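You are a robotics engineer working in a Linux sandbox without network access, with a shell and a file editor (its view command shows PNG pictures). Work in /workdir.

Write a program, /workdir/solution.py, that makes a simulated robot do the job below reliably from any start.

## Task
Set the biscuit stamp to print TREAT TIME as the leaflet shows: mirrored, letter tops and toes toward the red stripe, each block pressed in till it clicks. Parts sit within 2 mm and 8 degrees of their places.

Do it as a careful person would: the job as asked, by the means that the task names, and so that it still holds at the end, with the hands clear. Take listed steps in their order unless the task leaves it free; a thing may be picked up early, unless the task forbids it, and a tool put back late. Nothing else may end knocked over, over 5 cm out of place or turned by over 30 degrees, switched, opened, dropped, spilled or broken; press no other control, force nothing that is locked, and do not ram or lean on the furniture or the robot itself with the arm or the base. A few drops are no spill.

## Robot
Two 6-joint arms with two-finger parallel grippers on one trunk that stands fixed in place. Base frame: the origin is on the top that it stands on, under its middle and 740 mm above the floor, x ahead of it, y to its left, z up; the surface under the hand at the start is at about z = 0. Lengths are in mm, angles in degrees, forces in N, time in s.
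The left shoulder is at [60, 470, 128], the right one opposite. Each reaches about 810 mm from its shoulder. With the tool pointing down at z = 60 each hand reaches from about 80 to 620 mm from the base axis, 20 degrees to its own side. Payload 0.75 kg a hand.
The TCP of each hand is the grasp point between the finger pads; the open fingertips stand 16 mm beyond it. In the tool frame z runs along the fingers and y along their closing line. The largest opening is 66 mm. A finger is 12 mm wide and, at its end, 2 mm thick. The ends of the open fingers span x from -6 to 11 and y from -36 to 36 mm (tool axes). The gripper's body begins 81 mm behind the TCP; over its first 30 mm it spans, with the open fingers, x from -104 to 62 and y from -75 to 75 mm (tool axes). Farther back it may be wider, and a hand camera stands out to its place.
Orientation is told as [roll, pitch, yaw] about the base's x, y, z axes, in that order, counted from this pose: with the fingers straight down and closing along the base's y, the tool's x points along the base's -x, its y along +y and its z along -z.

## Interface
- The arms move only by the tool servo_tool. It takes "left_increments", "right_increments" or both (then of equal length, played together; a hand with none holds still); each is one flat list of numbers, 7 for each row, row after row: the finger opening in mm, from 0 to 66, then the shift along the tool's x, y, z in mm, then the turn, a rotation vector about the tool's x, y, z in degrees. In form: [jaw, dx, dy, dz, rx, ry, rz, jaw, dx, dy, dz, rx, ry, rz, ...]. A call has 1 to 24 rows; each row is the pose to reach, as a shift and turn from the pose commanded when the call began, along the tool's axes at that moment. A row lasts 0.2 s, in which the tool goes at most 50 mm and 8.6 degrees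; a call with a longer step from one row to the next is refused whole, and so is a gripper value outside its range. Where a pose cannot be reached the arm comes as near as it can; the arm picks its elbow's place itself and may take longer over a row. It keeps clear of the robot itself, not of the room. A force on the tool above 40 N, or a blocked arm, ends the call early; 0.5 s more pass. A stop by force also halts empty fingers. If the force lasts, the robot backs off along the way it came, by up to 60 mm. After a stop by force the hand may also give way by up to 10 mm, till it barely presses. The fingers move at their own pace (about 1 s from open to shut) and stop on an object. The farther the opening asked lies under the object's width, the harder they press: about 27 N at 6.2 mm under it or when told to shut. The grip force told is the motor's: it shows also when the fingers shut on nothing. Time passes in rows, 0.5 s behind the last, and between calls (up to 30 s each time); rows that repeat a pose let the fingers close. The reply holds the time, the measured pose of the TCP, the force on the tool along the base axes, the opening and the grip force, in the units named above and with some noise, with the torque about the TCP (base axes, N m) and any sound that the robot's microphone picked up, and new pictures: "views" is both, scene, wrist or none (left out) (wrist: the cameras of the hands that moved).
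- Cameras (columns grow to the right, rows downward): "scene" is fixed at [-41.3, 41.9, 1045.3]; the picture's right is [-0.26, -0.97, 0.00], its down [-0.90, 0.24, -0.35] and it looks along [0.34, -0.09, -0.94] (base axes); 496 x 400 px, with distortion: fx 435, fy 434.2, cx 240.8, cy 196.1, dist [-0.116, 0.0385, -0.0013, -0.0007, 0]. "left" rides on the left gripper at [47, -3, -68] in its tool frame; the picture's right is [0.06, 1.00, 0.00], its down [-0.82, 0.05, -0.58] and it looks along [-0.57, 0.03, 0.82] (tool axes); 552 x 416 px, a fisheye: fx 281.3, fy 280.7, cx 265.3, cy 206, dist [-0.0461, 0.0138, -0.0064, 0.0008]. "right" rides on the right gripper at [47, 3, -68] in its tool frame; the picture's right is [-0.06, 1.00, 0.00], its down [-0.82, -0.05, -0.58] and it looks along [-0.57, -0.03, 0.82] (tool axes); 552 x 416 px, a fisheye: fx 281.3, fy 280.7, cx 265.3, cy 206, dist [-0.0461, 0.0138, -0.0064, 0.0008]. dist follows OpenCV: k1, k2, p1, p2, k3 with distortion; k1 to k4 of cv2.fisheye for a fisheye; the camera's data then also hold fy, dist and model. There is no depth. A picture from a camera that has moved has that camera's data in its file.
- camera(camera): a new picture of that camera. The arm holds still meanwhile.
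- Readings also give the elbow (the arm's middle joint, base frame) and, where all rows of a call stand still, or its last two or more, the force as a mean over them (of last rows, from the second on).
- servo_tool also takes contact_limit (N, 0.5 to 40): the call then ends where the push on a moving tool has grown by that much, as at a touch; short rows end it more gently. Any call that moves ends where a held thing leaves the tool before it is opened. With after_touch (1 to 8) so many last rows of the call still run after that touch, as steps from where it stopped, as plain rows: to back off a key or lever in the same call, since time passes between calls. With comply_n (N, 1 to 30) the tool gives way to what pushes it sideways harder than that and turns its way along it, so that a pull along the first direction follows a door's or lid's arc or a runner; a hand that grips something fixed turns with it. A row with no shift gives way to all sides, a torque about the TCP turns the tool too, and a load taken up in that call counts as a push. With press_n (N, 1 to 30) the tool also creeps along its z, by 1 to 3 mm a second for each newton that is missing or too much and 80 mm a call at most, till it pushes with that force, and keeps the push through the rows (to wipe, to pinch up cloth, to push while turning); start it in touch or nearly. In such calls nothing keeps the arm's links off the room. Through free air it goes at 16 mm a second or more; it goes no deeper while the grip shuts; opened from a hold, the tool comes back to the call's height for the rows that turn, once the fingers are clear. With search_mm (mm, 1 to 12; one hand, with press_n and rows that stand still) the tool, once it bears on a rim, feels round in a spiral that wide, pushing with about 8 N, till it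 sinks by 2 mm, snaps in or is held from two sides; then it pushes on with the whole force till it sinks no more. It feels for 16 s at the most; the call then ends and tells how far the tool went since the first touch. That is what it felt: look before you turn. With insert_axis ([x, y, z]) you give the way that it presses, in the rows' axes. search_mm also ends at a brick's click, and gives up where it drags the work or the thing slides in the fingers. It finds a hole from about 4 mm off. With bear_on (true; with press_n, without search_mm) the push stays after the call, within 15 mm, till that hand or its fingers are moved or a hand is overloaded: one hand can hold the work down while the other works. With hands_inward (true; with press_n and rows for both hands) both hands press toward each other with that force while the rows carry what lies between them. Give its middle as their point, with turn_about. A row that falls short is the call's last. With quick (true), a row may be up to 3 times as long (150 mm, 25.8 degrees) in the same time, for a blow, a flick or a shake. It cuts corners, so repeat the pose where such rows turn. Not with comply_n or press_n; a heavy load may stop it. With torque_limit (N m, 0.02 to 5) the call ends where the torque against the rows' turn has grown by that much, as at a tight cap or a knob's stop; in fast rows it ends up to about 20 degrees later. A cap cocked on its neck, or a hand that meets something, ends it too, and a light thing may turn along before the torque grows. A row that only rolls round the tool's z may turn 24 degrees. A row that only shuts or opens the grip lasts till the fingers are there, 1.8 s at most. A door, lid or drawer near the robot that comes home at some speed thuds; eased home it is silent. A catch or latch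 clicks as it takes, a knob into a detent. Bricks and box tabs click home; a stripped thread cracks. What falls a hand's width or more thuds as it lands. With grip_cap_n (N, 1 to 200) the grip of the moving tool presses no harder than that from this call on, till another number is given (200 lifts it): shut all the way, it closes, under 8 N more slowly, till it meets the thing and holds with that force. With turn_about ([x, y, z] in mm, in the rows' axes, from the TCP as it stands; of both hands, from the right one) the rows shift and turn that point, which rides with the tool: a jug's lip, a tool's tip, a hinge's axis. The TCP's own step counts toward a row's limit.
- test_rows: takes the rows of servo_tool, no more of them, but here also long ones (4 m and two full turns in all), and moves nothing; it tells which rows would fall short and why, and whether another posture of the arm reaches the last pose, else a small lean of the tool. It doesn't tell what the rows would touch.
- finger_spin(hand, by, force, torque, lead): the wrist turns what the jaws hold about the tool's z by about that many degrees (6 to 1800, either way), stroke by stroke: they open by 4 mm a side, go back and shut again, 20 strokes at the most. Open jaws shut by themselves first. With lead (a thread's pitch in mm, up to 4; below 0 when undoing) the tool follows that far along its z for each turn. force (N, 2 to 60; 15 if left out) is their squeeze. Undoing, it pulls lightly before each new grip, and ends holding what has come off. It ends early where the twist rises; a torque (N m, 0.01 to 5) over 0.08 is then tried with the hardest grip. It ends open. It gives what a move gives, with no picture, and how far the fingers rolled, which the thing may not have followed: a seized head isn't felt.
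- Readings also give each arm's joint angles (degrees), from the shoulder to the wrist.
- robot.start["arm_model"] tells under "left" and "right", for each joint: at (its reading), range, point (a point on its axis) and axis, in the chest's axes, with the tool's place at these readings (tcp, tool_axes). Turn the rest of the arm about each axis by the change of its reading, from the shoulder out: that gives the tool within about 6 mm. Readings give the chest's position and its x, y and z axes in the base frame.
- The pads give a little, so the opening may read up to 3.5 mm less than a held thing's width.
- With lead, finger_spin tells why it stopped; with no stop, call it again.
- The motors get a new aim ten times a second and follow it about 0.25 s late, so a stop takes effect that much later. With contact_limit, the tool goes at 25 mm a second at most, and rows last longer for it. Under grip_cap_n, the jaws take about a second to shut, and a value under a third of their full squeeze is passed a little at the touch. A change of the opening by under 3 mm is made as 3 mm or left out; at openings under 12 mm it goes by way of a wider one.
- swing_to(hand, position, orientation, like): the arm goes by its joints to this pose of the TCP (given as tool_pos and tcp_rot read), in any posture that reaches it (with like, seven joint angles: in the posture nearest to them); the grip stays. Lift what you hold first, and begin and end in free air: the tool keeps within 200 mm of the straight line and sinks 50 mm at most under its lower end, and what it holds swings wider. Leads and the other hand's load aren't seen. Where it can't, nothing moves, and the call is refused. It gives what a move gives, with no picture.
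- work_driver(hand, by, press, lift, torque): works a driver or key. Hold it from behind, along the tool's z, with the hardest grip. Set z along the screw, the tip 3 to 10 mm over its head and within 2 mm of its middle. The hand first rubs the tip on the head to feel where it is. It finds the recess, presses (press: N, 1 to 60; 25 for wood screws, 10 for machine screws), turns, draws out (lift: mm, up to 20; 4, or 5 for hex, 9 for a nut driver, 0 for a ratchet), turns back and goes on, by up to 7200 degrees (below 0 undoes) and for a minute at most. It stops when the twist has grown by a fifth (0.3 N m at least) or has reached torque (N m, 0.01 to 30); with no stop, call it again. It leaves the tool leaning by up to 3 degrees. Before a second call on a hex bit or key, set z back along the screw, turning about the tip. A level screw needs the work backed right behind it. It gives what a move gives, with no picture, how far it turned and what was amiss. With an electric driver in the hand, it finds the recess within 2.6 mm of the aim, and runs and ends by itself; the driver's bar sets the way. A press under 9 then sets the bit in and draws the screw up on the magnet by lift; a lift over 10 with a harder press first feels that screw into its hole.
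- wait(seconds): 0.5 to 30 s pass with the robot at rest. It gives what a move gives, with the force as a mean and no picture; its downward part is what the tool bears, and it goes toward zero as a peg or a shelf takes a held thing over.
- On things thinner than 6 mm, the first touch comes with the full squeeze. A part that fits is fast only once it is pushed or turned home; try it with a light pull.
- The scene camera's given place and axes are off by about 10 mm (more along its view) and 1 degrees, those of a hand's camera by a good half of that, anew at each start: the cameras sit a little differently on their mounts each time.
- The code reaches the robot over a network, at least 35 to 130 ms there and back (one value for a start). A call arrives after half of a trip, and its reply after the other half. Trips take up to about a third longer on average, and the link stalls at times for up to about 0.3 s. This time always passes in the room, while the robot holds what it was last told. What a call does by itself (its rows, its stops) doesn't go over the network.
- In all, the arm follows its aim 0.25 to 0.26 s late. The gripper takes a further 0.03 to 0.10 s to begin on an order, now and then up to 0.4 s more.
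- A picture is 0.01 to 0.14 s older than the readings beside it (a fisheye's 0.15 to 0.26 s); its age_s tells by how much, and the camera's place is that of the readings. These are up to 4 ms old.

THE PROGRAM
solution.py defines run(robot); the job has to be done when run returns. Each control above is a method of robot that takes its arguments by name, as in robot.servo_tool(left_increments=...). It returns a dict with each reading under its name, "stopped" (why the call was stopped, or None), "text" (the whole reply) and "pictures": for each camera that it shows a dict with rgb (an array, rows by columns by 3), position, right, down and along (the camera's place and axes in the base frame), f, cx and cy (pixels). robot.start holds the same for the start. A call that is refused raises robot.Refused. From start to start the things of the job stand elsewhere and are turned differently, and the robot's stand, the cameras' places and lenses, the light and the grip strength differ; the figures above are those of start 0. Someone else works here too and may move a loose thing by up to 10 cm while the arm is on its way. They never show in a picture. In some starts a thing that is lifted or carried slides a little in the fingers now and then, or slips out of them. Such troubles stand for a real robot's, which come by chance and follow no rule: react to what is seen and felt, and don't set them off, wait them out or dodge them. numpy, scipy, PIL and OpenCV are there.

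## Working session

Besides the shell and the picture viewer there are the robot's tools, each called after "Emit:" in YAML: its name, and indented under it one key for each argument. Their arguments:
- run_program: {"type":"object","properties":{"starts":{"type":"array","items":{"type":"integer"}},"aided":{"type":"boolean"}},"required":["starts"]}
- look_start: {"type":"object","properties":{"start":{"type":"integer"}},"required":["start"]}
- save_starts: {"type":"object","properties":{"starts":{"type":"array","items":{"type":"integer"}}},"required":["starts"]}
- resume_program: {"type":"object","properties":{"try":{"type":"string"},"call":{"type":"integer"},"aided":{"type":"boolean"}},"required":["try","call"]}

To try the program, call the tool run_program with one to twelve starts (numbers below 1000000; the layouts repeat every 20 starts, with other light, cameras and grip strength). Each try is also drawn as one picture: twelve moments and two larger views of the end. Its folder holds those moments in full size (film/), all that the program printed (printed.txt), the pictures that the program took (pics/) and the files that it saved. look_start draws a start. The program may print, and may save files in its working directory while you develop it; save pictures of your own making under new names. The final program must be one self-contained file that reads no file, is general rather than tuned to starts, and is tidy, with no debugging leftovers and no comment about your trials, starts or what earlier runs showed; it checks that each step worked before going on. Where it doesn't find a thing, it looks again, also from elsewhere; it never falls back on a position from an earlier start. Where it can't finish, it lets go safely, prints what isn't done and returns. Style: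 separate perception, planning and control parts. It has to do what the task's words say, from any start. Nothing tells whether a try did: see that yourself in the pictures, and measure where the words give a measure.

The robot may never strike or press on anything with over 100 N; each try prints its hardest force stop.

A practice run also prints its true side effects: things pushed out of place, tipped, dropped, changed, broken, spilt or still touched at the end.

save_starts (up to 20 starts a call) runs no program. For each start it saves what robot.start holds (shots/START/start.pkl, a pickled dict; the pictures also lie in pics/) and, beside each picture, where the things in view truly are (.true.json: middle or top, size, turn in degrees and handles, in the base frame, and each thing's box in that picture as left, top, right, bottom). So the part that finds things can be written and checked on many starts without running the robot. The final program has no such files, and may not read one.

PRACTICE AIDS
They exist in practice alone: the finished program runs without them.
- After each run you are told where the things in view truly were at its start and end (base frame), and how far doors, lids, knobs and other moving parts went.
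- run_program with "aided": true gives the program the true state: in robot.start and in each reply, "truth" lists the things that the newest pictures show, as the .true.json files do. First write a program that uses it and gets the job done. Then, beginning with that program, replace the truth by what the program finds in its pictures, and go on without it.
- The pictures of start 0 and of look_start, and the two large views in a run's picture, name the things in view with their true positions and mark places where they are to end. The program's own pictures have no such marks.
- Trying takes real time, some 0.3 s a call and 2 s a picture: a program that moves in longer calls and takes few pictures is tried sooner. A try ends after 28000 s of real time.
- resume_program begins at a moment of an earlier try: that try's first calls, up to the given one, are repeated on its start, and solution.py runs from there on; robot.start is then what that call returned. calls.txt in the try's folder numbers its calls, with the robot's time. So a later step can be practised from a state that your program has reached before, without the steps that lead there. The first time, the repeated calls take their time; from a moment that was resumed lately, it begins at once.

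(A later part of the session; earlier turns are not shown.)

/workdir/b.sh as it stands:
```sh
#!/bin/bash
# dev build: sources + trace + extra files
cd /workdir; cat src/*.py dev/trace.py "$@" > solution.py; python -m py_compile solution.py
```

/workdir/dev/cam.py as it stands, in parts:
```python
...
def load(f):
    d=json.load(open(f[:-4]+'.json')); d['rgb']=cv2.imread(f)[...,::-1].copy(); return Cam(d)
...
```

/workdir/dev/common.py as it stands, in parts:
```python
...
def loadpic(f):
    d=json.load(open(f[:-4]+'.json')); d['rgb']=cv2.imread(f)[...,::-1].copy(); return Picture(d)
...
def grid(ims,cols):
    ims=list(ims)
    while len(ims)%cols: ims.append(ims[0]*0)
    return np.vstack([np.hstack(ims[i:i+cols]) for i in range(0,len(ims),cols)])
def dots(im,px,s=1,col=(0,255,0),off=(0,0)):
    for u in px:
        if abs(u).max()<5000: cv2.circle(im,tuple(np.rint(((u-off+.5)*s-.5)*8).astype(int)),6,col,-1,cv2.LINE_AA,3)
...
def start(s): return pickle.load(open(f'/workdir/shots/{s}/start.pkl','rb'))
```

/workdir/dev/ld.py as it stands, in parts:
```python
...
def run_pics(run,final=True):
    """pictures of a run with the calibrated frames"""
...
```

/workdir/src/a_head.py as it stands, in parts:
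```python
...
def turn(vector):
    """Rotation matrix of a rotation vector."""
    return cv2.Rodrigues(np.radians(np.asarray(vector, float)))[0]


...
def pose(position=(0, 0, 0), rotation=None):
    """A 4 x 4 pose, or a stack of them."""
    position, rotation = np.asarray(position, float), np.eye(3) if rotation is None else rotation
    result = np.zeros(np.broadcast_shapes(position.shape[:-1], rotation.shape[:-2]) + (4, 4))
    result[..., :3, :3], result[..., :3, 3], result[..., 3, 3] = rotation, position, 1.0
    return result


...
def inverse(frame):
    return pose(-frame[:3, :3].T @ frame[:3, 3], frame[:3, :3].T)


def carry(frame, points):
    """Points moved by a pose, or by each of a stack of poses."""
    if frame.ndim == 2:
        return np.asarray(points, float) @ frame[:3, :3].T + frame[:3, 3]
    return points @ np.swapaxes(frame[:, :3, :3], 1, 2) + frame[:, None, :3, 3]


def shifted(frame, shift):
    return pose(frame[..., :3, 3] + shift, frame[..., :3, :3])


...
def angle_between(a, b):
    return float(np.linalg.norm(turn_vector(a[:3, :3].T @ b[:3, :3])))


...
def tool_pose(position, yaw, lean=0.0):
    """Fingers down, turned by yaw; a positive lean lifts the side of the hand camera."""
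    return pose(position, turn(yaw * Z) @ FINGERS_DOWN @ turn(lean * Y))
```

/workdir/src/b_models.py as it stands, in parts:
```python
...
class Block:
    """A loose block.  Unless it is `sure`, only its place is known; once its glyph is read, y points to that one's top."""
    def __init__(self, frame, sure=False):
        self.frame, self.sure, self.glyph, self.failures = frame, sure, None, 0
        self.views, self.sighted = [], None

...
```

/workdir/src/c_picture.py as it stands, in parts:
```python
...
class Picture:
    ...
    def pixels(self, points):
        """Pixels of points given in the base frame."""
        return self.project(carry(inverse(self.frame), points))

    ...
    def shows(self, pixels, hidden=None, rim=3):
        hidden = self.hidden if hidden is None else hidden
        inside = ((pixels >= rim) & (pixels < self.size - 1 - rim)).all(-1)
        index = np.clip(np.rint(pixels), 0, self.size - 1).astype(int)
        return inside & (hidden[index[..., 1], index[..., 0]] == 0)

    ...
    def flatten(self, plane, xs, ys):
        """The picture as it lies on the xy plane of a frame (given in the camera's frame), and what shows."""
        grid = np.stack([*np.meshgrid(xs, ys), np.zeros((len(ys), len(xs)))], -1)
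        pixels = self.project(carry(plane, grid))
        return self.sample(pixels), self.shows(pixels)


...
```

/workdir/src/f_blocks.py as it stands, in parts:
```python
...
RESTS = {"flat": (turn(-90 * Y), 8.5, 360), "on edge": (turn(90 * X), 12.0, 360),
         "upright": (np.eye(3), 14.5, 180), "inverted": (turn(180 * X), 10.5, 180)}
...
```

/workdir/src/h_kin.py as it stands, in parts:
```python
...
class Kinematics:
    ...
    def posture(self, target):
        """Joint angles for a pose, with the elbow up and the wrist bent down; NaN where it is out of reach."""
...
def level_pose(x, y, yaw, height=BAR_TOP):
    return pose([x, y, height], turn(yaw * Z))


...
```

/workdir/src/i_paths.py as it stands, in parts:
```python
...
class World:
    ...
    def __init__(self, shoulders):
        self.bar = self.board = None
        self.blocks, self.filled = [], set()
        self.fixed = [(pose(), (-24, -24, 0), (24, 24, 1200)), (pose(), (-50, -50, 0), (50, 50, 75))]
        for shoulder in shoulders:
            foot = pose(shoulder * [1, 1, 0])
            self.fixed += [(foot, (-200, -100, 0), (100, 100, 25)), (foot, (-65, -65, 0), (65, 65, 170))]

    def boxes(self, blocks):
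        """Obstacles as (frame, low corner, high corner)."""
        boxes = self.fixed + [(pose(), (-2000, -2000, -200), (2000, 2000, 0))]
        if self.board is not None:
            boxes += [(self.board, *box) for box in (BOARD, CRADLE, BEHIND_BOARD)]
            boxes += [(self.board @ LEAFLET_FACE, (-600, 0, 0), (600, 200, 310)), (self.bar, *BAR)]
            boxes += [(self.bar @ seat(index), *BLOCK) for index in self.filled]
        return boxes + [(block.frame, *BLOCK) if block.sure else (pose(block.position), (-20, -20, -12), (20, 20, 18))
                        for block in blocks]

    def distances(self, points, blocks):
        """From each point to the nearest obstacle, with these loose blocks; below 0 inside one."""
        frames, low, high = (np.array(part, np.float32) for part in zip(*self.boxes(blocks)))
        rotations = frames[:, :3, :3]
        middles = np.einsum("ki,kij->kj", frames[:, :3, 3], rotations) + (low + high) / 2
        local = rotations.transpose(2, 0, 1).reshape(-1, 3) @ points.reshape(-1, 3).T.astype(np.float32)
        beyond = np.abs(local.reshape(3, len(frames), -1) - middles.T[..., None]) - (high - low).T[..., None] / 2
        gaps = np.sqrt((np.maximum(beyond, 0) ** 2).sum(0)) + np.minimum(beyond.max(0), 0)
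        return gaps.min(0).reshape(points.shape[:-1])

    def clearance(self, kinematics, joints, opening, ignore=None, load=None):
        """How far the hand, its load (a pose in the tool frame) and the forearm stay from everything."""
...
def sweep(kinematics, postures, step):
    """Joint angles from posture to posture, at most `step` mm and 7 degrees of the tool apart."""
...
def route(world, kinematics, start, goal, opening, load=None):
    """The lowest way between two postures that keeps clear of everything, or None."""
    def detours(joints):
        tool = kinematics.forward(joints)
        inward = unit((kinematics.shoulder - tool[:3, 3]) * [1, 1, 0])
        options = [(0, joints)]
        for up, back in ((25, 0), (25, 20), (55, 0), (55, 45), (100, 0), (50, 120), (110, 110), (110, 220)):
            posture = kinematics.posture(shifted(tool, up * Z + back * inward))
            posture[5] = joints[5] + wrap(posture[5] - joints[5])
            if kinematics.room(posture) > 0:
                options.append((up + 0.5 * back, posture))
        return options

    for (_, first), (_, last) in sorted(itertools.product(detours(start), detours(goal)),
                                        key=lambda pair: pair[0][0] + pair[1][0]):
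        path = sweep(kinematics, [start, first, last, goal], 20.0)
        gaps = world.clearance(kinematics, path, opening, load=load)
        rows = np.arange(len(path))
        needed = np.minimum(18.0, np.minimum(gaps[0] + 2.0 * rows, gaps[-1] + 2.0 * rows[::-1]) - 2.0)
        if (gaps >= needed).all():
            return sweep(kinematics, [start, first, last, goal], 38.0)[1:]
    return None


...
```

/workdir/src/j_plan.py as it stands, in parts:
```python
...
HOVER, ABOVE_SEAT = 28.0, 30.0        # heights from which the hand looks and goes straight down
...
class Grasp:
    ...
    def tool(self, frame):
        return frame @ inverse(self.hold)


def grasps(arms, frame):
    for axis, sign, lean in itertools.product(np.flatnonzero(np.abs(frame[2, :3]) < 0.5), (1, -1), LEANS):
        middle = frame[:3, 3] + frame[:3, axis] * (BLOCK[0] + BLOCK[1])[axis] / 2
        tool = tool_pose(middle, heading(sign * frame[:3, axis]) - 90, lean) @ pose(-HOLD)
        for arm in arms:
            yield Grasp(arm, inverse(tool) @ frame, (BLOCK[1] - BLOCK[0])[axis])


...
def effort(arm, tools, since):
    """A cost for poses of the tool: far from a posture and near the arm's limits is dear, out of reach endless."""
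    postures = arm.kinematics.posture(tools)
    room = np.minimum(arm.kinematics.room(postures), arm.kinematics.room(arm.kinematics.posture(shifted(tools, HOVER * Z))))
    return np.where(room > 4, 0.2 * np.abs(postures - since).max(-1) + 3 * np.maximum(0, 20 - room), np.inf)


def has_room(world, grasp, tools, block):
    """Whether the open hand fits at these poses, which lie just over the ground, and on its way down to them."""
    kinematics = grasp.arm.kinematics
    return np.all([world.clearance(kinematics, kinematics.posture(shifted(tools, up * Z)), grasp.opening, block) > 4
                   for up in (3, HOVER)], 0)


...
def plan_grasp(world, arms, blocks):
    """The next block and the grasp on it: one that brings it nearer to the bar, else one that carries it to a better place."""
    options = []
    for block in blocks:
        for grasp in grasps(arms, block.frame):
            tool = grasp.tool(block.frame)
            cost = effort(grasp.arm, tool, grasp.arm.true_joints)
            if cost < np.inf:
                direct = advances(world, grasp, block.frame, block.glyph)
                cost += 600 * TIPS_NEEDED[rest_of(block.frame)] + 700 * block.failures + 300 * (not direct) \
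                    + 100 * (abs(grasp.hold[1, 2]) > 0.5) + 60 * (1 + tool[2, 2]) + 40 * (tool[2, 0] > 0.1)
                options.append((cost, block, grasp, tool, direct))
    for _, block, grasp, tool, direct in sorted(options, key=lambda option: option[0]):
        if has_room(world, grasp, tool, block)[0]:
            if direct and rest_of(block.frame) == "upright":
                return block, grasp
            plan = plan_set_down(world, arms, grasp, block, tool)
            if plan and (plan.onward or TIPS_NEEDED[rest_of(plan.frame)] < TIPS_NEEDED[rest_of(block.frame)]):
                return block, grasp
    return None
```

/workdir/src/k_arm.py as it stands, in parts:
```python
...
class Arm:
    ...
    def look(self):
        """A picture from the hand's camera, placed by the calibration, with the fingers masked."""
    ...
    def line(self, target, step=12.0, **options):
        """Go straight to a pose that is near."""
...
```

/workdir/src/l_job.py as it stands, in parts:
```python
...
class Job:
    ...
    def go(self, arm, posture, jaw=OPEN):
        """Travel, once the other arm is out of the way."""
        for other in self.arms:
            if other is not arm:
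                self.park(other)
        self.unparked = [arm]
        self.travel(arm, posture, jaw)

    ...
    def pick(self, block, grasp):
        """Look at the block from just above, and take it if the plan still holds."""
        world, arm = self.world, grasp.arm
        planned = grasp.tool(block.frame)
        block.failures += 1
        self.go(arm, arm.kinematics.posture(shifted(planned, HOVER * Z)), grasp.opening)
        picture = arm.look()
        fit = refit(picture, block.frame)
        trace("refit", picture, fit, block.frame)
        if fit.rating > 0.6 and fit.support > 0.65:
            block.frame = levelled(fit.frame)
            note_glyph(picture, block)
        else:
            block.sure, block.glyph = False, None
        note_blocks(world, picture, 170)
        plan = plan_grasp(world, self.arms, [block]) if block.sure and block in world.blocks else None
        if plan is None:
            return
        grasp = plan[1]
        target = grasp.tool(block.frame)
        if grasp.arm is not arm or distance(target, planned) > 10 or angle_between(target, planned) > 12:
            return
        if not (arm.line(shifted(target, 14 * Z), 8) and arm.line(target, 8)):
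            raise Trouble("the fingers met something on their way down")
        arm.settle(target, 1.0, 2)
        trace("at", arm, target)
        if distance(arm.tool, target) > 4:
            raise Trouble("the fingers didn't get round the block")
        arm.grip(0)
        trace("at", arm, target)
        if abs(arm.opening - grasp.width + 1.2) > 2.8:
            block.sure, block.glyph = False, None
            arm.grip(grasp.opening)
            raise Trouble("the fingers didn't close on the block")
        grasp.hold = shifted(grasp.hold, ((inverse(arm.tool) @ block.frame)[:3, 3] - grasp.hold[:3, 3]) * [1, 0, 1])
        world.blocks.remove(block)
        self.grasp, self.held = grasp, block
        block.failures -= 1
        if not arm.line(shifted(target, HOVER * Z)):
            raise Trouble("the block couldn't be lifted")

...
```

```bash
        j=a[0]; w=j.world
        arms=[dict({k:v for k,v in m.__dict__.items() if k not in('robot','reply','kinematics','calibration')},cal=(m.calibration.values,m.calibration.seen_mount)) for m in j.arms]
        dump('state',dict(t=_S['t'],arms=arms,world={k:v for k,v in w.__dict__.items() if k!='blocks'},blocks=[_pack(b) for b in w.blocks],held=j.held and _pack(j.held),
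            grasp=j.grasp and (j.arms.index(j.grasp.arm),j.grasp.hold,j.grasp.width),unparked=[j.arms.index(m) for m in j.unparked],rest={k:v for k,v in j.__dict__.items() if k not in('robot','arms','world','held','grasp','unparked')}))
        lp('--',len(w.filled),'set',sum(b.sure for b in w.blocks),'sure',sum(not b.sure for b in w.blocks),'unsure','held' if j.held else '','cpu',round(_tm.process_time()-_S['cpu']))
    elif kind=='glyph':
        p,b,found=a; e=unit((inverse(b.frame)@p.frame)[:3,3])
        if e[2]>.55: lp('  glyph',found,[(round(float(x),2),n,int(t)) for x,n,t in getattr(read_glyph,'matches',[])[:2]],'e',e[2])
    elif kind=='identify':
        p,f,spot=a; lp('  identify',spot[:2],rest_of(f.frame),f.frame[:3,3],f.rating,'whole',shows_whole(p,f.frame[:3,3])); _shot('id',p,f.frame,f'{rest_of(f.frame)} {f.rating:.2f}')
    elif kind=='refit':
        p,f,fr=a; lp('  refit',f.frame[:3,3],'moved',f.frame[:3,3]-fr[:3,3],angle_between(f.frame,fr),'rating',f.rating,f.support); _shot('refit',p,f.frame,f'{f.rating:.2f} {f.support:.2f}')
    elif kind=='held':
        p,f,h=a; lp('  held',f.frame[:3,3],'moved',f.frame[:3,3]-h[:3,3],turn_vector(f.frame[:3,:3]@h[:3,:3].T),'rating',f.rating,f.support); _shot('held',p,p.tool@f.frame,f'{f.rating:.2f} {f.support:.2f}')
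    elif kind=='bar':
        p,f,b=a; lp('  bar',untwist(inverse(b)@p.frame@f.frame),f.support,f.count)
    elif kind=='seat':
        p,fr,i,found,cl=a; lp('SEAT',i,ROW[i],found,[(round(float(x),2),n,int(t)) for x,n,t in getattr(read_glyph,'matches',[])[:2]],'clicked',cl); _shot('seat',p,fr,f'{i} {found} {cl}')
    elif kind=='at':
        m,T=a; lp('  at',m.tool[:3,3]-T[:3,3],angle_between(m.tool,T),'F',m.force,'op',m.opening,m.reply[m.hand+'_grasp_force'])
    elif kind=='plan':
        b,g=a; T=g.tool(b.frame); lp('PLAN',g.arm.hand,rest_of(b.frame),b.glyph,b.position,'width',g.width,'lean',round(np.degrees(np.arcsin(T[2,0]))),'yaw',round(heading(T[:3,1])-90),'fail',b.failures)
    elif kind=='setdown':
        s=a[0]; lp(' SETDOWN',rest_of(s.frame),s.frame[:3,3],'lean',round(np.degrees(np.arcsin(s.tool[2,0]))),'yaw',round(heading(s.tool[:3,1])-90),'onward',s.onward,'cost',s.cost)
    else: lp(kind,*a)
np.set_printoptions(precision=2,suppress=True,linewidth=170)
def restore(robot,run,t):
    L=[]
    with open(f'/workdir/runs/{run}/trace.pkl','rb') as f:
        while True:
            try: L.append(_pk.load(f))
            except EOFError: break
    d=min((o for k,o in L if k=='state'),key=lambda o:abs(o['t']-t))
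    class R: start=[o for k,o in L if k=='start'][0]
    dump('start',R.start)
    j=Job(R); j.robot=robot
    def blk(b):
        o=Block(b['frame']); o.__dict__.update(b); return o
    for m,s in zip(j.arms,d['arms']):
        m.calibration.values,m.calibration.seen_mount=s.pop('cal'); m.__dict__.update(s); m.robot=robot
    j.world.__dict__.update(d['world']); j.world.blocks=[blk(b) for b in d['blocks']]; j.held=d['held'] and blk(d['held'])
    j.grasp=d['grasp'] and Grasp(j.arms[d['grasp'][0]],*d['grasp'][1:]); j.unparked=[j.arms[i] for i in d['unparked']]; j.__dict__.update(d['rest']); _S['t']=d['t']
    return j
E
cat > dev/common.py <<'E'
import sys,glob,pickle,json,time
for f in sorted(glob.glob('/workdir/src/*.py'))+['/workdir/dev/trace.py']:
    exec(compile(open(f).read(),f,'exec'))
def trace(*a): pass
def dump(*a): pass
def loadpic(f):
    d=json.load(open(f[:-4]+'.json')); d['rgb']=cv2.imread(f)[...,::-1].copy(); return Picture(d)
def bgr(p): return np.ascontiguousarray(np.clip(p.rgb[...,::-1],0,255).astype(np.uint8))
def grid(ims,cols):
    ims=list(ims)
    while len(ims)%cols: ims.append(ims[0]*0)
    return np.vstack([np.hstack(ims[i:i+cols]) for i in range(0,len(ims),cols)])
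def dots(im,px,s=1,col=(0,255,0),off=(0,0)):
    for u in px:
        if abs(u).max()<5000: cv2.circle(im,tuple(np.rint(((u-off+.5)*s-.5)*8).astype(int)),6,col,-1,cv2.LINE_AA,3)
def toolT(o,h):
    r=o[h+'_tcp_rot'];return pose(o[h+'_tool_pos'],turn(r[2]*Z)@turn(r[1]*Y)@turn(r[0]*X)@FINGERS_DOWN)
def start(s): return pickle.load(open(f'/workdir/shots/{s}/start.pkl','rb'))
E
cat > dev/t22.py <<'E'
# dry run of the planner on the true layouts
exec(open('/workdir/dev/common.py').read())
rng=np.random.default_rng(0)
for s in map(int,sys.argv[1:]):
    class R: start=start(s)
    j=Job(R); W=j.world; th=json.load(open(f'shots/{s}/pics/000_scene.true.json'))['things']
    W.bar=W.board=level_pose(*[t for t in th if t['name']=='stamp bar'][0]['centre'][:2],-90)
    gl=list(rng.permutation(ROW))
    for b in [t for t in th if t['name']=='type block']:
        h=b['foot_top_z'][1]-b['foot_top_z'][0]; r='flat' if h<20 else 'on edge' if b['tilt']==90 else 'upright' if b['tilt']<45 else 'inverted'
        o=Block(pose([*b['centre'][:2],b['foot_top_z'][0]+RESTS[r][1]],turn(rng.uniform(0,360)*Z)@RESTS[r][0]),True); o.true=gl.pop(); W.blocks.append(o)
    def at(a,T): 
        q=a.kinematics.posture(T); p=route(W,a.kinematics,a.joints,q,40,load); a.joints=q
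        global rows,noroute
        if p is None: noroute+=1
        else: rows+=len(p)
    def park(a): at(a,tool_pose(a.kinematics.shoulder*[1,.96,0]+[170,0,250],-20*a.side))
    rows=noroute=0;load=None
    for a in j.arms: park(a)
    t0=time.time();log='';act=None
    for k in range(60):
        plan=plan_grasp(W,j.arms,W.blocks)
        if not plan: break
        b,g=plan;a=g.arm;load=None
        if act not in(None,a): park(act)
        act=a;T=g.tool(b.frame);at(a,shifted(T,HOVER*Z));W.blocks.remove(b);load=g.hold
        if unit((inverse(g.hold)@a.told_mount)[:3,3])[2]>.55: b.glyph=b.true
        pk=b.glyph and plan_pocket(W,g,b.glyph)
        if pk: at(a,shifted(g.tool(W.bar@pk[1]),30*Z));W.filled.add(pk[0]);log+=f'{a.hand[0].upper()}{pk[0]} '
        else:
            sd=plan_set_down(W,j.arms,g,b,a.tool)
            if sd is None: log+='NOPLACE';break
            at(a,shifted(sd.tool,HOVER*Z));log+=a.hand[0]+('t' if rest_of(sd.frame)!=rest_of(b.frame) else 'm')+('z' if g.width==25 else '')+f'{np.degrees(np.arcsin(T[2,0])):.0f}'+('' if sd.onward else '?')+',';b.frame=sd.frame;W.blocks.append(b)
    print(s,len(W.filled),k,'moves',rows,'rows',noroute,'noroute',round(time.time()-t0),'s',log,[b.position for b in W.blocks])
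E
python dev/t22.py 0 1 2 3
```

```text
0 12 28 moves 1034 rows 0 noroute 12 s rt-40,R8 rt-40,R11 rt-40,R6 lt-40,L3 rt-40,R10 rt-40,R5 lt32,L4 lt32,rm0,L1 rt-40,R2 lm-0,lt32,L7 rm-0,rt-40,L0 rm-0,rt-40,R9  []
1 12 28 moves 950 rows 0 noroute 13 s rt-40,L5 rt-40,R8 rt-40,R10 lt-40,R9 rt32,R7 rt-40,R3 rt32,R4 rt32,R1 rm0,rt32,R6 rm0,rt32,R2 rm-20,rt-40,R11 rm-20,rt-40,R0  []
2 12 30 moves 1044 rows 0 noroute 13 s rt-40,R3 rt-40,R7 lt-40,L9 lt-40,L2 lt32,L4 rt-40,R11 rt32,rm0,L0 lm0,lt32,L6 rm0,lt32,L1 lm-20,lt-40,L10 rm0,rt32,R8 rm0,rt-40,R5  []
3 12 28 moves 1080 rows 0 noroute 14 s lt-40,L1 lt-40,L0 rt-40,R11 lt-48,L7 rt-40,R4 rt-48,R5 rt32,R8 lt32,R10 rm-20,rt-40,R6 lm-0,lt-40,L2 rm0,rt32,R3 lm-48,lt-40,R9  []
```

```bash
cd /workdir; (python dev/t22.py 4 5 6 7 8 9 10 11 > /tmp/a.txt 2>&1 &  python dev/t22.py 12 13 14 15 16 17 18 19 > /tmp/b.txt 2>&1; wait); cat /tmp/a.txt /tmp/b.txt; ./b.sh
```

```text
4 11 28 moves 940 rows 0 noroute 24 s rt-40,R2 rt-40,R10 lt-40,L1 lt-40,R8 lt-48,L0 rm0,rt32,R3 rm0,rt-40,R6 rm-20,rt-40,R7 lm0,lt-40,L4 rm-20,rt-40,R9 rt-40,rt-40,R5  [array([ 176. , -372. ,   20.5])]
5 12 28 moves 1000 rows 1 noroute 23 s lt-40,L4 rt-40,R7 rt-40,R8 rt-40,L2 lt-40,L9 rt-40,R10 rt32,R3 rm0,rt32,R5 rm0,lt-40,L6 rt-40,L1 rm0,rt32,R11 lm-20,rt-40,L0  []
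6 12 30 moves 976 rows 1 noroute 26 s lt-40,L4 rt-40,R8 rt-40,R11 lt-40,L6 lt32,L10 lt-40,L9 rm-0,rt-40,L0 lm0,lt32,L7 rm0,rt-40,R3 rm0,rt-40,R2 rm0,rt-40,R5 lmz0,rt-40,L1  []
7 12 28 moves 852 rows 0 noroute 24 s rt-40,R11 rt-40,R0 lt-40,L1 lt32,L4 rt32,R8 rt32,R2 rt-48,R5 rt32,R9 rm0,rt32,R7 lm0,lt32,L6 lm0,lt32,L3 rmz20,rt-40,R10  []
8 12 30 moves 992 rows 0 noroute 22 s lt-40,L0 rt-40,R10 rt-40,R8 lt-40,L6 lt-40,L1 lt32,L9 rm0,rt-40,R4 lm0,lt-40,L3 rm-0,lt32,L2 rm0,rt32,R5 rm0,rt32,R7 lm-0,rt32,R11  []
9 12 29 moves 977 rows 0 noroute 26 s lt-40,L3 rt-40,R2 rt-40,R8 lt-40,L4 lt-40,R7 lt-40,L5 rt32,R9 rm0,rt-40,R1 rm0,rt-40,R10 rm-20,rt-40,R6 rm0,rt-40,R11 rm32,rt-40,R0  []
10 12 31 moves 983 rows 0 noroute 24 s rt-40,R10 rt-40,R8 rt-40,R6 lt-48,L0 rt-40,R5 rm0,rt-40,L3 lm0,lt32,L4 lm-20,lt-40,L2 lm-0,lt-40,L7 lm-0,lt-40,R11 rm-20,lt-40,L1 rm-20,lt-40,L9  []
11 12 29 moves 938 rows 1 noroute 19 s rt-40,R5 rt-40,R10 rt-40,R6 lt-40,L8 lt-40,L9 rt-40,L1 rt-40,R3 lm0,lt32,L0 lm0,lt32,L4 rm0,rt-40,R7 rm-20,rt-40,R11 rm-20,rt-40,L2  []
12 12 28 moves 926 rows 0 noroute 22 s rt-40,R8 rt-40,L1 rt-40,R10 rt-40,R6 rt-40,L2 rt-40,R5 lt-40,L7 rt32,R9 rm-0,lt32,L0 lm0,lt32,L3 lm-20,lt-40,L4 lm-0,lt-40,L11  []
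13 12 31 moves 1034 rows 0 noroute 26 s rt-40,L5 rt-40,R11 rt-40,R8 lt-40,L0 rt32,R4 rm0,rt-40,R9 rm-20,rt-40,R6 rm-20,rt32,R3 lm0,lt-40,L2 lm0,lt-40,R10 rm0,rt-40,R1 rm-20,rt-40,R7  []
14 12 28 moves 1028 rows 0 noroute 23 s rt-40,R2 lt-40,L4 rt-40,R3 rt-40,R8 rt-40,R7 lt-40,R9 lt-40,L6 lt32,R1 rm0,rt-40,R5 rm-0,lt32,R11 rm0,rt-40,L0 lm0,lt32,R10  []
15 12 28 moves 846 rows 0 noroute 24 s lt-40,L2 rt-40,R3 lt-40,L6 rt-40,R11 rt-40,R0 rt-40,R5 rt32,R8 rt32,R1 rm-0,rt-40,R9 rm0,rt-40,R7 rm-20,rt32,R4 lm0,lt32,R10  []
16 12 28 moves 944 rows 0 noroute 21 s lt-40,L1 lt-40,L0 lt-40,L4 rt-40,R10 rt-40,R5 lt-40,R9 rt-48,R6 lt32,L3 rm0,rt32,R7 rm-0,rt-40,R8 rm-20,rt-40,R11 rm-20,rt-40,R2  []
17 12 29 moves 903 rows 0 noroute 23 s lt-40,L8 lt-40,L7 rt-40,R11 rt-40,R10 lt-40,L5 lt32,L4 rt-48,R9 rm0,rt-40,L0 lm0,lt32,L2 lm0,lt32,L6 rm-20,rt-40,L1 rmz0,lt-40,L3  []
18 12 30 moves 929 rows 0 noroute 24 s lt-40,L1 lt-40,L9 rt-40,R6 rt-40,R8 rt-40,R10 rt-40,R11 lm0,lt-40,L0 lm-0,lt32,L3 lm0,lt-40,L2 rm0,rt32,R5 lm0,lt-40,L7 lm20,lt32,L4  []
19 12 29 moves 1011 rows 1 noroute 24 s rm0,R8 rt-40,L2 rt-40,L1 rt-40,L0 rt-40,R5 rt-40,R11 lt-40,L4 lm0,lt-40,L6 rm-20,rt-40,R10 rm0,rt32,R7 rm-48,rt32,R3 rmz-40,lt-40,L9  []
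```

```bash
cd /workdir; cat > dev/t23.py <<'E'
exec(open('/workdir/dev/common.py').read())
class R: start=start(4)
j=Job(R); W=j.world; W.bar=W.board=level_pose(233,-70,-90); a=j.arms[1]; k=a.kinematics
print(k.limits.T)
for d in (110,130,150,170,200):
  for lean in (0,-20,-40,20,32):
    out=[]
    for yaw in range(0,360,45):
        T=tool_pose(k.shoulder*[1,1,0]+[d*.766,d*.643,20.5],yaw+40,lean)@pose(-HOLD);q=k.posture(T); q2=k.posture(shifted(T,28*Z))
        lo=np.maximum(k.limits[:,0],[-180,-180,26,-115,20,-180]);hi=np.minimum(k.limits[:,1],[180,180,180,115,180,180])
        r=np.minimum(np.minimum(q-lo,hi-q),np.minimum(q2-lo,hi-q2))
        out.append(f'{r.min():4.0f}j{r.argmin()} {W.clearance(k,k.posture(shifted(T,3*Z)),40)[0]:3.0f}')
    print(d,f'{lean:4}',' |'.join(out))
E
python dev/t23.py; python - <<'E'
import json,numpy as np
m=[]
for s in range(20):
    th=json.load(open(f'/workdir/shots/{s}/pics/000_scene.true.json'))['things']
    for b in th:
        if b['name']=='type block': m.append((np.hypot(b['centre'][0]-60,abs(b['centre'][1])-470),s,b['centre']))
print(sorted(m)[:6])
E
```

```text
[[-175. -104.    2. -175. -105. -175.]
 [ 175.   70.  178.  175.  126.  175.]]
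110    0   16j2 -32 |  16j2 -21 |  16j2 -43 |  16j2 -35 |  -5j5 -58 |  16j2 -37 |  16j2 -46 |  16j2 -18
110  -20    6j2 -56 |  10j2 -55 |  17j2 -43 |  17j5 -23 |  -5j5 -28 |  17j5 -19 |  17j2 -41 |  10j2 -55
110  -40   -5j5 -69 |   8j2 -68 |  17j5 -28 |   7j5 -11 |  -5j5  -8 |   7j5 -11 |  17j5 -29 |   8j2 -68
110   20   27j2  -7 |  24j2  -6 |  18j2 -43 |  10j2 -67 |  -5j5 -60 |  10j2 -67 |  18j2 -39 |  24j2 -10
110   32   33j2  -7 |  29j2  -7 |  20j2 -28 |   8j2 -67 |   0j2 -65 |   8j2 -67 |  20j2 -27 |  29j2  -7
130    0   19j2 -16 |  19j2 -12 |  19j2 -27 |  18j2 -19 |  -5j5 -50 |  18j2 -24 |  19j2 -30 |  19j2 -11
130  -20    8j2 -41 |  12j2 -42 |  20j2 -32 |  18j5 -10 |  -5j5 -25 |  18j5  -6 |  20j2 -29 |  12j2 -39
130  -40   -6j4 -63 |   9j2 -54 |  20j5 -13 |   8j5  -1 |  -5j5  -1 |   8j5  -7 |  20j5 -16 |   9j2 -55
130   20   30j2  -3 |  28j2  -6 |  21j2 -30 |  12j2 -55 |  -5j5 -63 |  12j2 -53 |  21j2 -24 |  28j2  -3
130   32   37j2  -1 |  33j2  -7 |  23j2 -15 |   9j2 -55 |  -5j5 -61 |   9j2 -54 |  23j2 -12 |  33j2  -1
150    0   23j2  -3 |  22j2  -5 |  22j2 -12 |  22j2  -5 |  -5j5 -37 |  22j2 -11 |  22j2 -15 |  22j2   2
150  -20   10j2 -26 |  15j2 -29 |  23j2 -16 |  19j5   4 |  -5j5 -12 |  19j5  -3 |  23j2 -13 |  15j2 -24
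150  -40   -2j2 -48 |  10j2 -39 |  22j5  -1 |  10j5   6 |  -5j5   6 |  10j5  -1 |  22j5  -3 |  10j2 -42
150   20   34j2   7 |  31j2  -3 |  24j2 -17 |  14j2 -40 |  -5j5 -62 |  14j2 -38 |  24j2  -9 |  31j2   7
150   32   41j2   6 |  37j2  -1 |  26j2  -4 |  11j2 -42 |  -5j5 -65 |  11j2 -39 |  26j2  -1 |  37j2   6
170    0   26j2   8 |  26j2   8 |  25j2   3 |  25j2   8 |  -5j5 -24 |  25j2   3 |  25j2   0 |  26j2   8
170  -20   13j2 -11 |  17j2 -17 |  27j2  -3 |  20j5   7 |  -5j5   4 |  20j5   7 |  27j2  -1 |  18j2  -9
170  -40   -0j2 -44 |  12j2 -23 |  25j5   6 |  11j5   6 |  -5j5   6 |  11j5   6 |  25j5   4 |  12j2 -29
170   20   38j2   7 |  35j2   7 |  27j2  -3 |  17j2 -25 |  -5j5 -50 |  17j2 -22 |  27j2   7 |  35j2   7
170   32   45j2   6 |  41j2   6 |  29j2   3 |  13j2 -29 |  -5j5 -65 |  13j2 -24 |  29j2   6 |  41j2   6
200    0   28j4   8 |  28j4   8 |  28j4   8 |  28j4   8 |  -5j5  -5 |  28j4   8 |  28j4   8 |  28j4   8
200  -20    9j4   7 |  21j4   6 |  32j2   7 |  22j5   7 |  -5j5   7 |  22j5   7 |  32j2   7 |  21j4   7
200  -40  -14j4 -26 |  16j2  -0 |  28j5   6 |  13j5   6 |  -5j5   6 |  13j5   6 |  28j5   6 |  16j2  -9
200   20   44j2   7 |  41j2   7 |  32j2   7 |  21j4  -2 |  -5j5 -33 |  21j4   1 |  32j2   7 |  41j2   7
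200   32   44j4   6 |  47j2   6 |  34j2   6 |  17j2  -9 |  -5j5 -45 |  17j2  -1 |  34j2   6 |  47j2   6
[(np.float64(140.87228258248675), 9, [186.0, -407.0, 12.0]), (np.float64(140.8900280360537), 6, [121.0, 343.0, 21.0]), (np.float64(151.85519418182574), 4, [176.0, -372.0, 21.0]), (np.float64(152.26621424334422), 7, [144.0, -343.0, 21.0]), (np.float64(179.71366113904642), 15, [76.0, -291.0, 21.0]), (np.float64(188.692872149427), 4, [106.0, -287.0, 13.0])]
```

```bash
cd /workdir; cat > dev/t24.py <<'E'
exec(open('/workdir/dev/ld.py').read())
ims=[]
for run,side in (('010_start9',-1),('010_start6',1)):
    f=sorted(glob.glob(f'runs/{run}/pics/*_scene.png'))[0]; p=loadpic(f)
    im,_=p.flatten(inverse(p.frame)@pose([60,470*side,10]),np.arange(-220,220,1.),np.arange(220,-220,-1.))
    im=np.ascontiguousarray((np.clip(im/200,0,1)**.6*255).astype(np.uint8)[...,::-1])
    for r in(50,100,150): cv2.circle(im,(220,220),r,(0,255,0),1)
    ims.append(im)
cv2.imwrite('v/a.png',np.hstack(ims))
out=[]
for run,c in (('010_start9',[186,-407,12]),('010_start6',[121,343,21]),('010_start4',[176,-372,21]),('010_start7',[144,-343,21])):
    sh=np.array([60,470*np.sign(c[1]),0.])
    P=[p for p in run_pics(run) if p.shows(p.pixels(sh+[0,0,60]),rim=60) and np.linalg.norm(p.frame[:2,3]-sh[:2])<330]
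    for p in P[:2]:
        im=np.ascontiguousarray((np.clip(p.rgb/200,0,1)**.6*255).astype(np.uint8)[...,::-1]); t=np.radians(np.arange(0,360,6))
        for r,z,col in((100,0,(0,255,0)),(100,20,(0,255,0)),(55,20,(0,0,255)),(55,90,(0,0,255)),(55,170,(0,0,255))):
            dots(im,p.pixels(sh+np.c_[r*np.cos(t),r*np.sin(t),z+0*t]),1,col)
        out.append(im)
print(len(out)); cv2.imwrite('v/b.png',grid(out[:6],3))
E
python dev/t24.py
```

```text
0Traceback (most recent call last):
  File "/workdir/dev/t24.py", line 19, in <module>
    print(len(out)); cv2.imwrite('v/b.png',grid(out[:6],3))
                                           ~~~~^^^^^^^^^^^
  File "<string>", line 12, in grid
    return _nx.concatenate(arrs, 0, dtype=dtype, casting=casting)
           ~~~~~~~~~~~~~~~^^^^^^^^^^^^^^^^^^^^^^^^^^^^^^^^^^^^^^^
ValueError: need at least one array to concatenate
```

View /workdir/v/a.png

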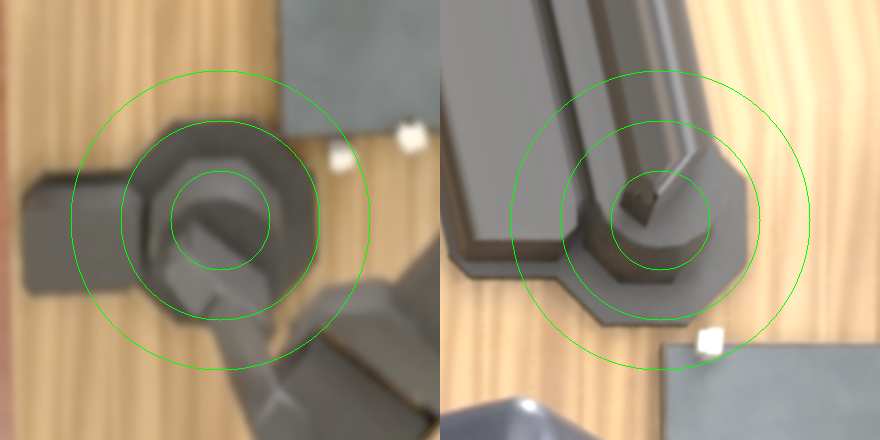

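View /workdir/v/b.png

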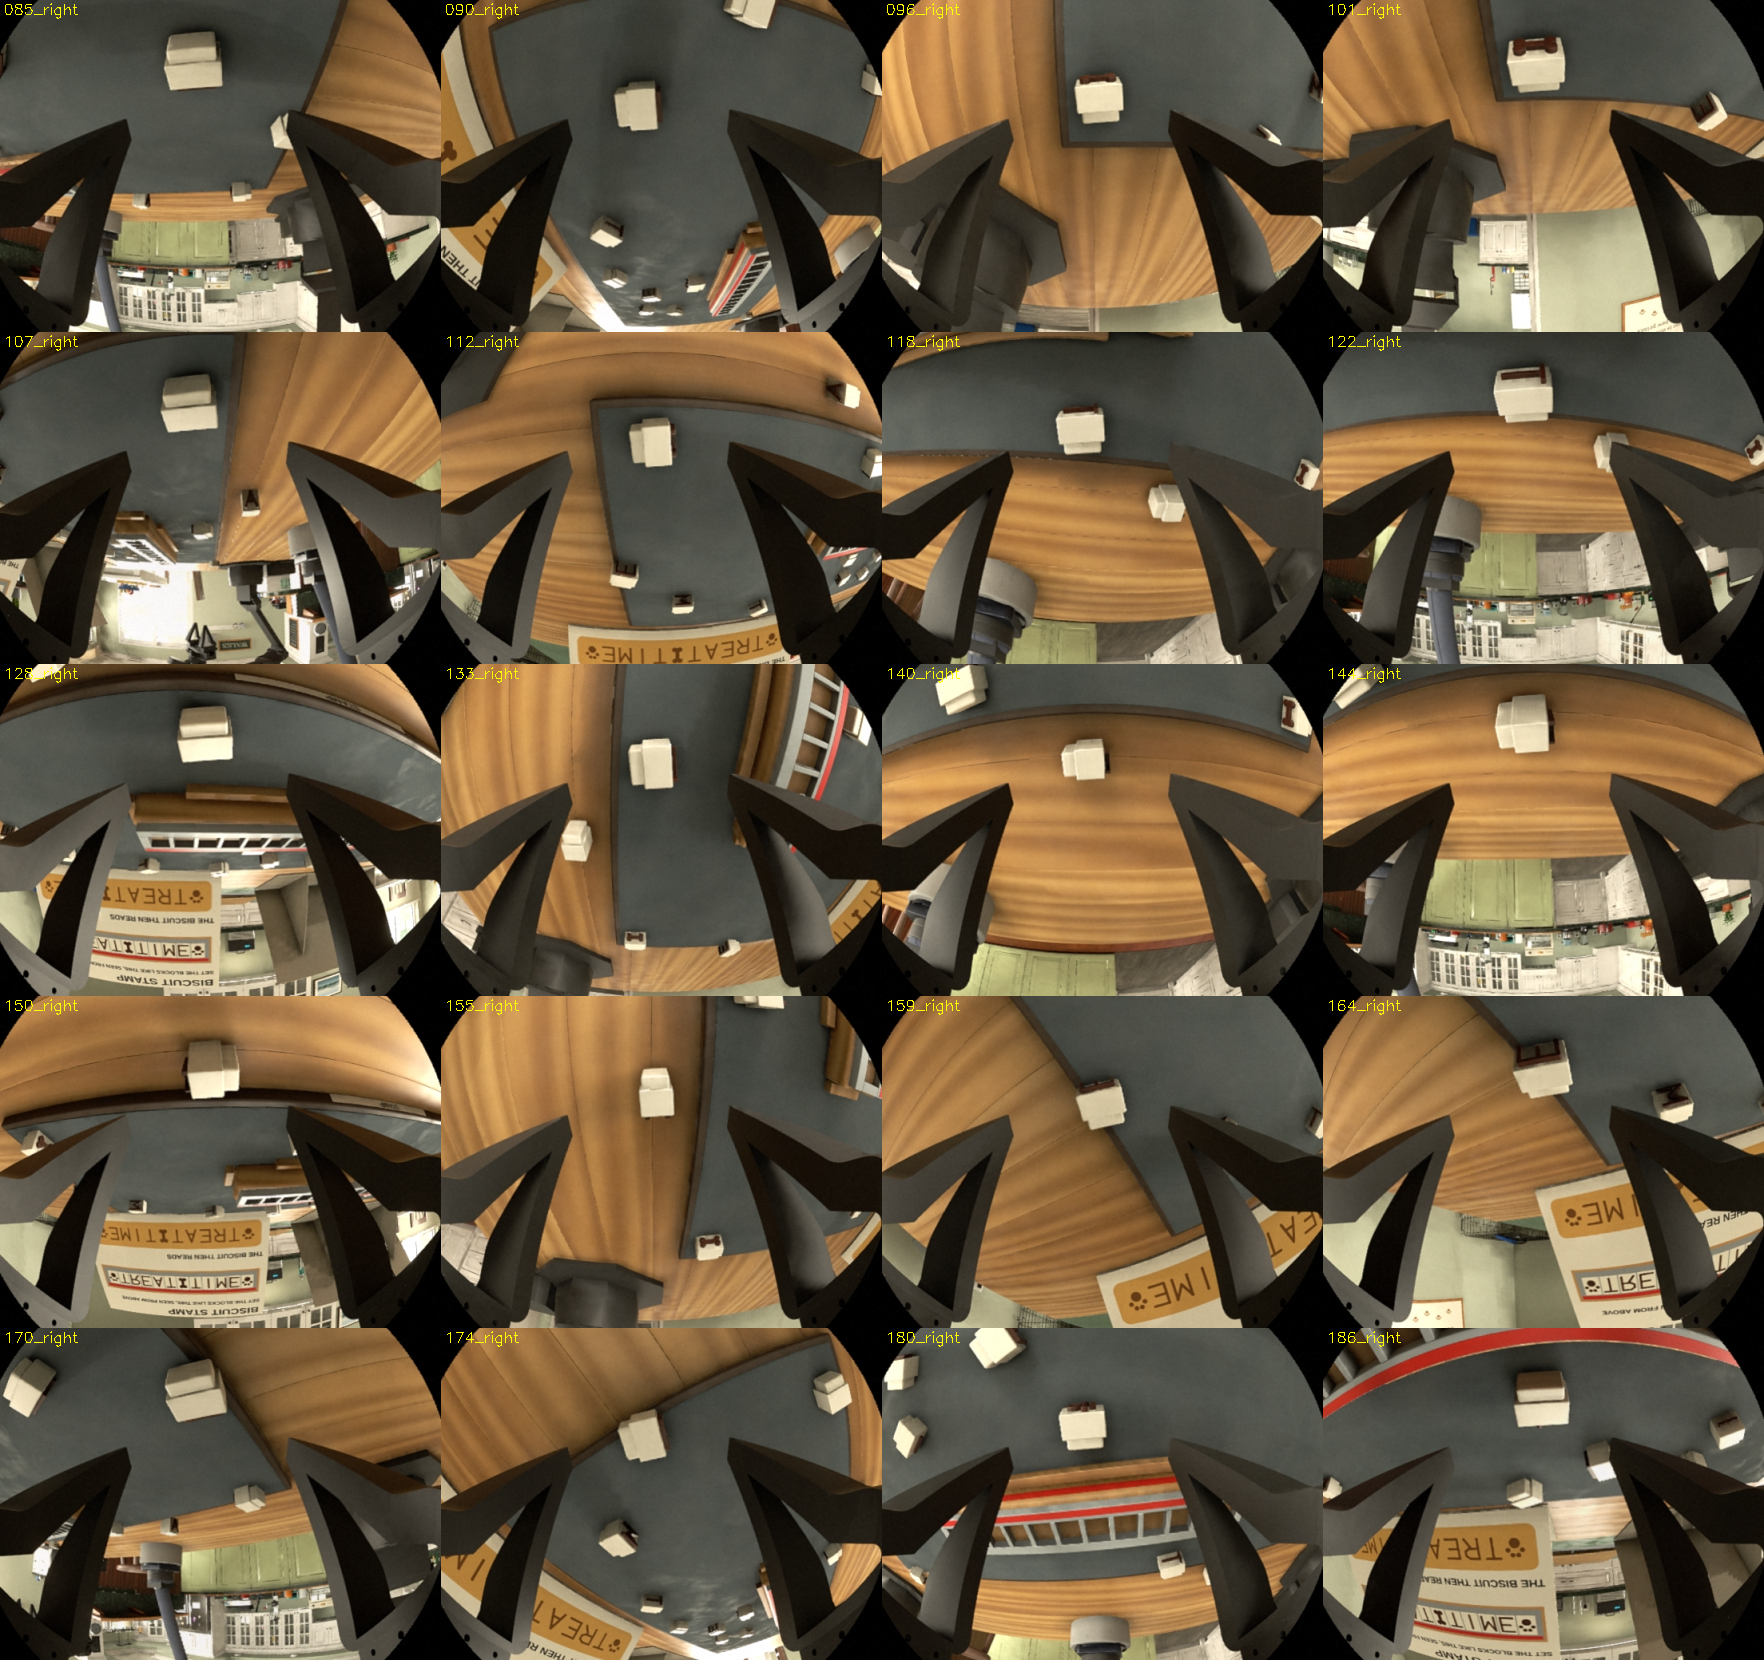

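```bash
cd /workdir; cat > dev/ed.py <<'E'
import os; os.chdir('/workdir')
def sub(f,a,b,n=1):
    f='src/'+f if not f.startswith('dev') else f
    s=open(f).read(); assert a in s,(f,a); open(f,'w').write(s.replace(a,b,n))
E
python - <<'E'
exec(open('/workdir/dev/ed.py').read())
sub('i_paths.py','''        self.fixed = [(pose(), (-24, -24, 0), (24, 24, 1200)), (pose(), (-50, -50, 0), (50, 50, 75))]
        for shoulder in shoulders:
            foot = pose(shoulder * [1, 1, 0])
            self.fixed += [(foot, (-200, -100, 0), (100, 100, 25)), (foot, (-65, -65, 0), (65, 65, 170))]
''','''        # The robot's own stand, as (x, y, radius, top).
        self.posts = np.array([(0, 0, 26, 1200), (0, 0, 54, 75)] + [
            (x + ahead, y, radius, top) for x, y, _ in shoulders
            for ahead, radius, top in ((0, 106, 20), (0, 62, 170), (-140, 80, 80))], np.float32)
''')
sub('i_paths.py','boxes = self.fixed + [(pose()','boxes = [(pose()')
sub('i_paths.py','''        local = rotations.transpose(2, 0, 1).reshape(-1, 3) @ points.reshape(-1, 3).T.astype(np.float32)
''','''        flat = points.reshape(-1, 3).T.astype(np.float32)
        local = rotations.transpose(2, 0, 1).reshape(-1, 3) @ flat
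''')
sub('i_paths.py','''        return gaps.min(0).reshape(points.shape[:-1])''','''        x, y, radius, top = self.posts.T[..., None]
        posts = np.maximum(np.hypot(flat[0] - x, flat[1] - y) - radius, flat[2] - top)
        return np.minimum(gaps.min(0), posts.min(0)).reshape(points.shape[:-1])''')
sub('j_plan.py','''+ 60 * (1 + tool[2, 2]) + 40 * (tool[2, 0] > 0.1)
''','''+ 60 * (1 + tool[2, 2]) + 40 * (tool[2, 0] > 0.1) \\
                    + 250 * sum(angle_between(tool, earlier) < 10 for earlier in block.missed)
''')
sub('b_models.py','self.views, self.sighted = [], None','self.views, self.sighted, self.missed = [], None, []')
sub('l_job.py','''        block.failures += 1
        self.go(arm, arm.kinematics.posture(shifted(planned, HOVER * Z)), grasp.opening)
        picture = arm.look()
''','''        block.failures += 1
        block.missed.append(planned)
        self.go(arm, arm.kinematics.posture(shifted(planned, HOVER * Z)), grasp.opening)
        block.missed.pop()
        picture = arm.look()
''')
sub('l_job.py','''        if not (arm.line(shifted(target, 14 * Z), 8) and''','''        block.missed.append(target)
        if not (arm.line(shifted(target, 14 * Z), 8) and''')
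sub('l_job.py','''        block.failures -= 1
        if not arm.line(shifted(target, HOVER * Z)):''','''        block.failures, block.missed = block.failures - 1, []
        if not arm.line(shifted(target, HOVER * Z)):''')
sub('dev/t22.py','if p is None: noroute+=1','if p is None: noroute+=1; print("noroute",a.hand,q0,q,W.clearance(a.kinematics,np.array([q0,q]),40,load=load))')
sub('dev/t22.py','q=a.kinematics.posture(T);','q=a.kinematics.posture(T);q0=a.joints;')
E
(python dev/t22.py 4 5 6 7 > /tmp/a.txt 2>&1 &  python dev/t22.py 9 11 19 > /tmp/b.txt 2>&1; wait); cat /tmp/a.txt /tmp/b.txt; ./b.sh
```

```text
4 12 31 moves 993 rows 0 noroute 22 s rt-40,R2 rt-40,R10 lt-40,L1 lt-40,R8 lt-48,L0 rm-0,rt-40,R11 rm-20,rt32,R4 rm0,rt32,R3 rm0,rt-40,R7 lm0,lt-40,R6 rm-20,rt-40,R9 rt-40,rt-40,R5  []
noroute right [ 88.39  42.01  66.89 -30.6   97.3  131.38] [48.76 45.66 59.58 40.91 79.18 79.09] [ 7.96 24.81]
5 12 28 moves 997 rows 1 noroute 21 s lt-40,L4 rt-40,R7 rt-40,R8 rt-40,L2 lt-40,L9 rt-40,R10 rt32,R3 rm0,rt32,R5 rm0,lt-40,L6 rt-40,L1 rm0,rt32,R11 lm-20,rt-40,L0  []
noroute left [ 85.11  43.37  55.09  -0.04  81.56 -76.2 ] [  69.02   46.43   49.42   -0.04   84.14 -111.02] [17.08 28.  ]
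6 12 30 moves 974 rows 1 noroute 22 s lt-40,L4 rt-40,R8 rt-40,R11 lt-40,L6 lt32,L10 lt-40,L9 rm-0,rt-40,L0 lm0,lt32,L7 rm0,rt-40,R3 rm0,rt-40,R2 rm0,rt-40,R5 lmz0,rt-40,L1  []
7 12 28 moves 883 rows 0 noroute 9 s rt-40,R11 rt-40,R0 lt-40,L1 rt32,R4 rt32,R2 lt32,L6 rt32,R8 rt-48,R5 rt32,R9 rm0,rt32,R7 lm0,lt32,lm-0,R10 lm0,lt32,L3  []
9 11 26 moves 798 rows 0 noroute 21 s rt-40,R10 rt-40,R6 rt32,R7 rt-40,R4 lt32,L1 lt-48,L0 lt-48,L3 rm0,rt32,R8 rm-0,rt-40,R9 lm0,lt-40,L5 rm0,rt-40,R2  [array([ 186., -407.,   12.])]
11 12 31 moves 977 rows 0 noroute 21 s rt-40,R7 lt-40,L5 rt-40,R3 rt-40,R8 lt-48,L2 rm0,rt32,R10 rm0,rt-40,R9 rm0,rt32,R11 rm0,rt32,R6 rm0,rt-40,L1 lm-20,lt-40,L4 lm-0,lt-40,L0  []
19 12 30 moves 1064 rows 0 noroute 21 s rm0,R5 lt-40,L10 rt-40,R7 lt-40,L9 rt-40,L2 rt32,R4 rm0,lt32,L1 rm0,lt32,L6 rm0,rt-40,R3 lm0,lt-40,L0 rm0,rt-40,R8 rmz0,rt-40,R11  []
```

```bash
cd /workdir; python - <<'E'
exec(open('/workdir/dev/ed.py').read())
sub('i_paths.py','''    for (_, first), (_, last) in sorted(itertools.product(detours(start), detours(goal)),
                                        key=lambda pair: pair[0][0] + pair[1][0]):
        path = sweep(kinematics, [start, first, last, goal], 20.0)
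        gaps = world.clearance(kinematics, path, opening, load=load)
        rows = np.arange(len(path))
        needed = np.minimum(18.0, np.minimum(gaps[0] + 2.0 * rows, gaps[-1] + 2.0 * rows[::-1]) - 2.0)
        if (gaps >= needed).all():
            return sweep(kinematics, [start, first, last, goal], 38.0)[1:]
    return None
''','''    ways = []
    for (_, first), (_, last) in sorted(itertools.product(detours(start), detours(goal)),
                                        key=lambda pair: pair[0][0] + pair[1][0]):
        path = sweep(kinematics, [start, first, last, goal], 20.0)
        gaps = world.clearance(kinematics, path, opening, load=load)
        rows = np.arange(len(path))
        needed = np.minimum(18.0, np.minimum(gaps[0] + 2.0 * rows, gaps[-1] + 2.0 * rows[::-1]) - 2.0)
        if (gaps >= needed).all():
            return sweep(kinematics, [start, first, last, goal], 38.0)[1:]
        if gaps.min() >= min(8.0, gaps[0] - 1, gaps[-1] - 1):
            ways.append(((needed - gaps).max(), path))
    return min(ways, key=lambda way: way[0])[1][1:] if ways else None
''')
sub('i_paths.py','"""The lowest way between two postures that keeps clear of everything, or None."""','"""The lowest way between two postures that keeps well clear of everything, else a slower, narrow one, or None."""')
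E
cat > dev/t25.py <<'E'
exec(open('/workdir/dev/common.py').read())
for s in range(20):
    class R: start=start(s)
    j=Job(R); W=j.world; th=json.load(open(f'shots/{s}/pics/000_scene.true.json'))['things']
    W.bar=W.board=level_pose(*[t for t in th if t['name']=='stamp bar'][0]['centre'][:2],-90)
    for b in [t for t in th if t['name']=='type block']:
        h=b['foot_top_z'][1]-b['foot_top_z'][0]; r='flat' if h<20 else 'on edge' if b['tilt']==90 else 'upright' if b['tilt']<45 else 'inverted'
        out=''
        for yaw in range(0,180,15):
            o=Block(pose([*b['centre'][:2],b['foot_top_z'][0]+RESTS[r][1]],turn(yaw*Z)@RESTS[r][0]),True); W.blocks=[o]
            ok=False
            for g in grasps(j.arms,o.frame):
                T=g.tool(o.frame)
                if effort(g.arm,T,0)<np.inf and has_room(W,g,T,o)[0]: ok=True;break
            out+='.' if ok else 'X'
        if 'X' in out: print(s,b['centre'],b['foot_top_z'],carry(inverse(W.bar),b['centre']),out)
E
python dev/t25.py
```

```text
4 [106.0, -287.0, 13.0] [0.0, 25.0] [ 217. -127.  -30.] ...X.....X..
9 [186.0, -407.0, 12.0] [0.0, 24.0] [337. -47. -31.] ....X....X..
13 [105.0, -172.0, 9.0] [0.0, 17.0] [ 102. -128.  -34.] ...XX....X..
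16 [182.0, -90.0, 21.0] [12.0, 29.0] [ 20. -51. -22.] ....X.......
```

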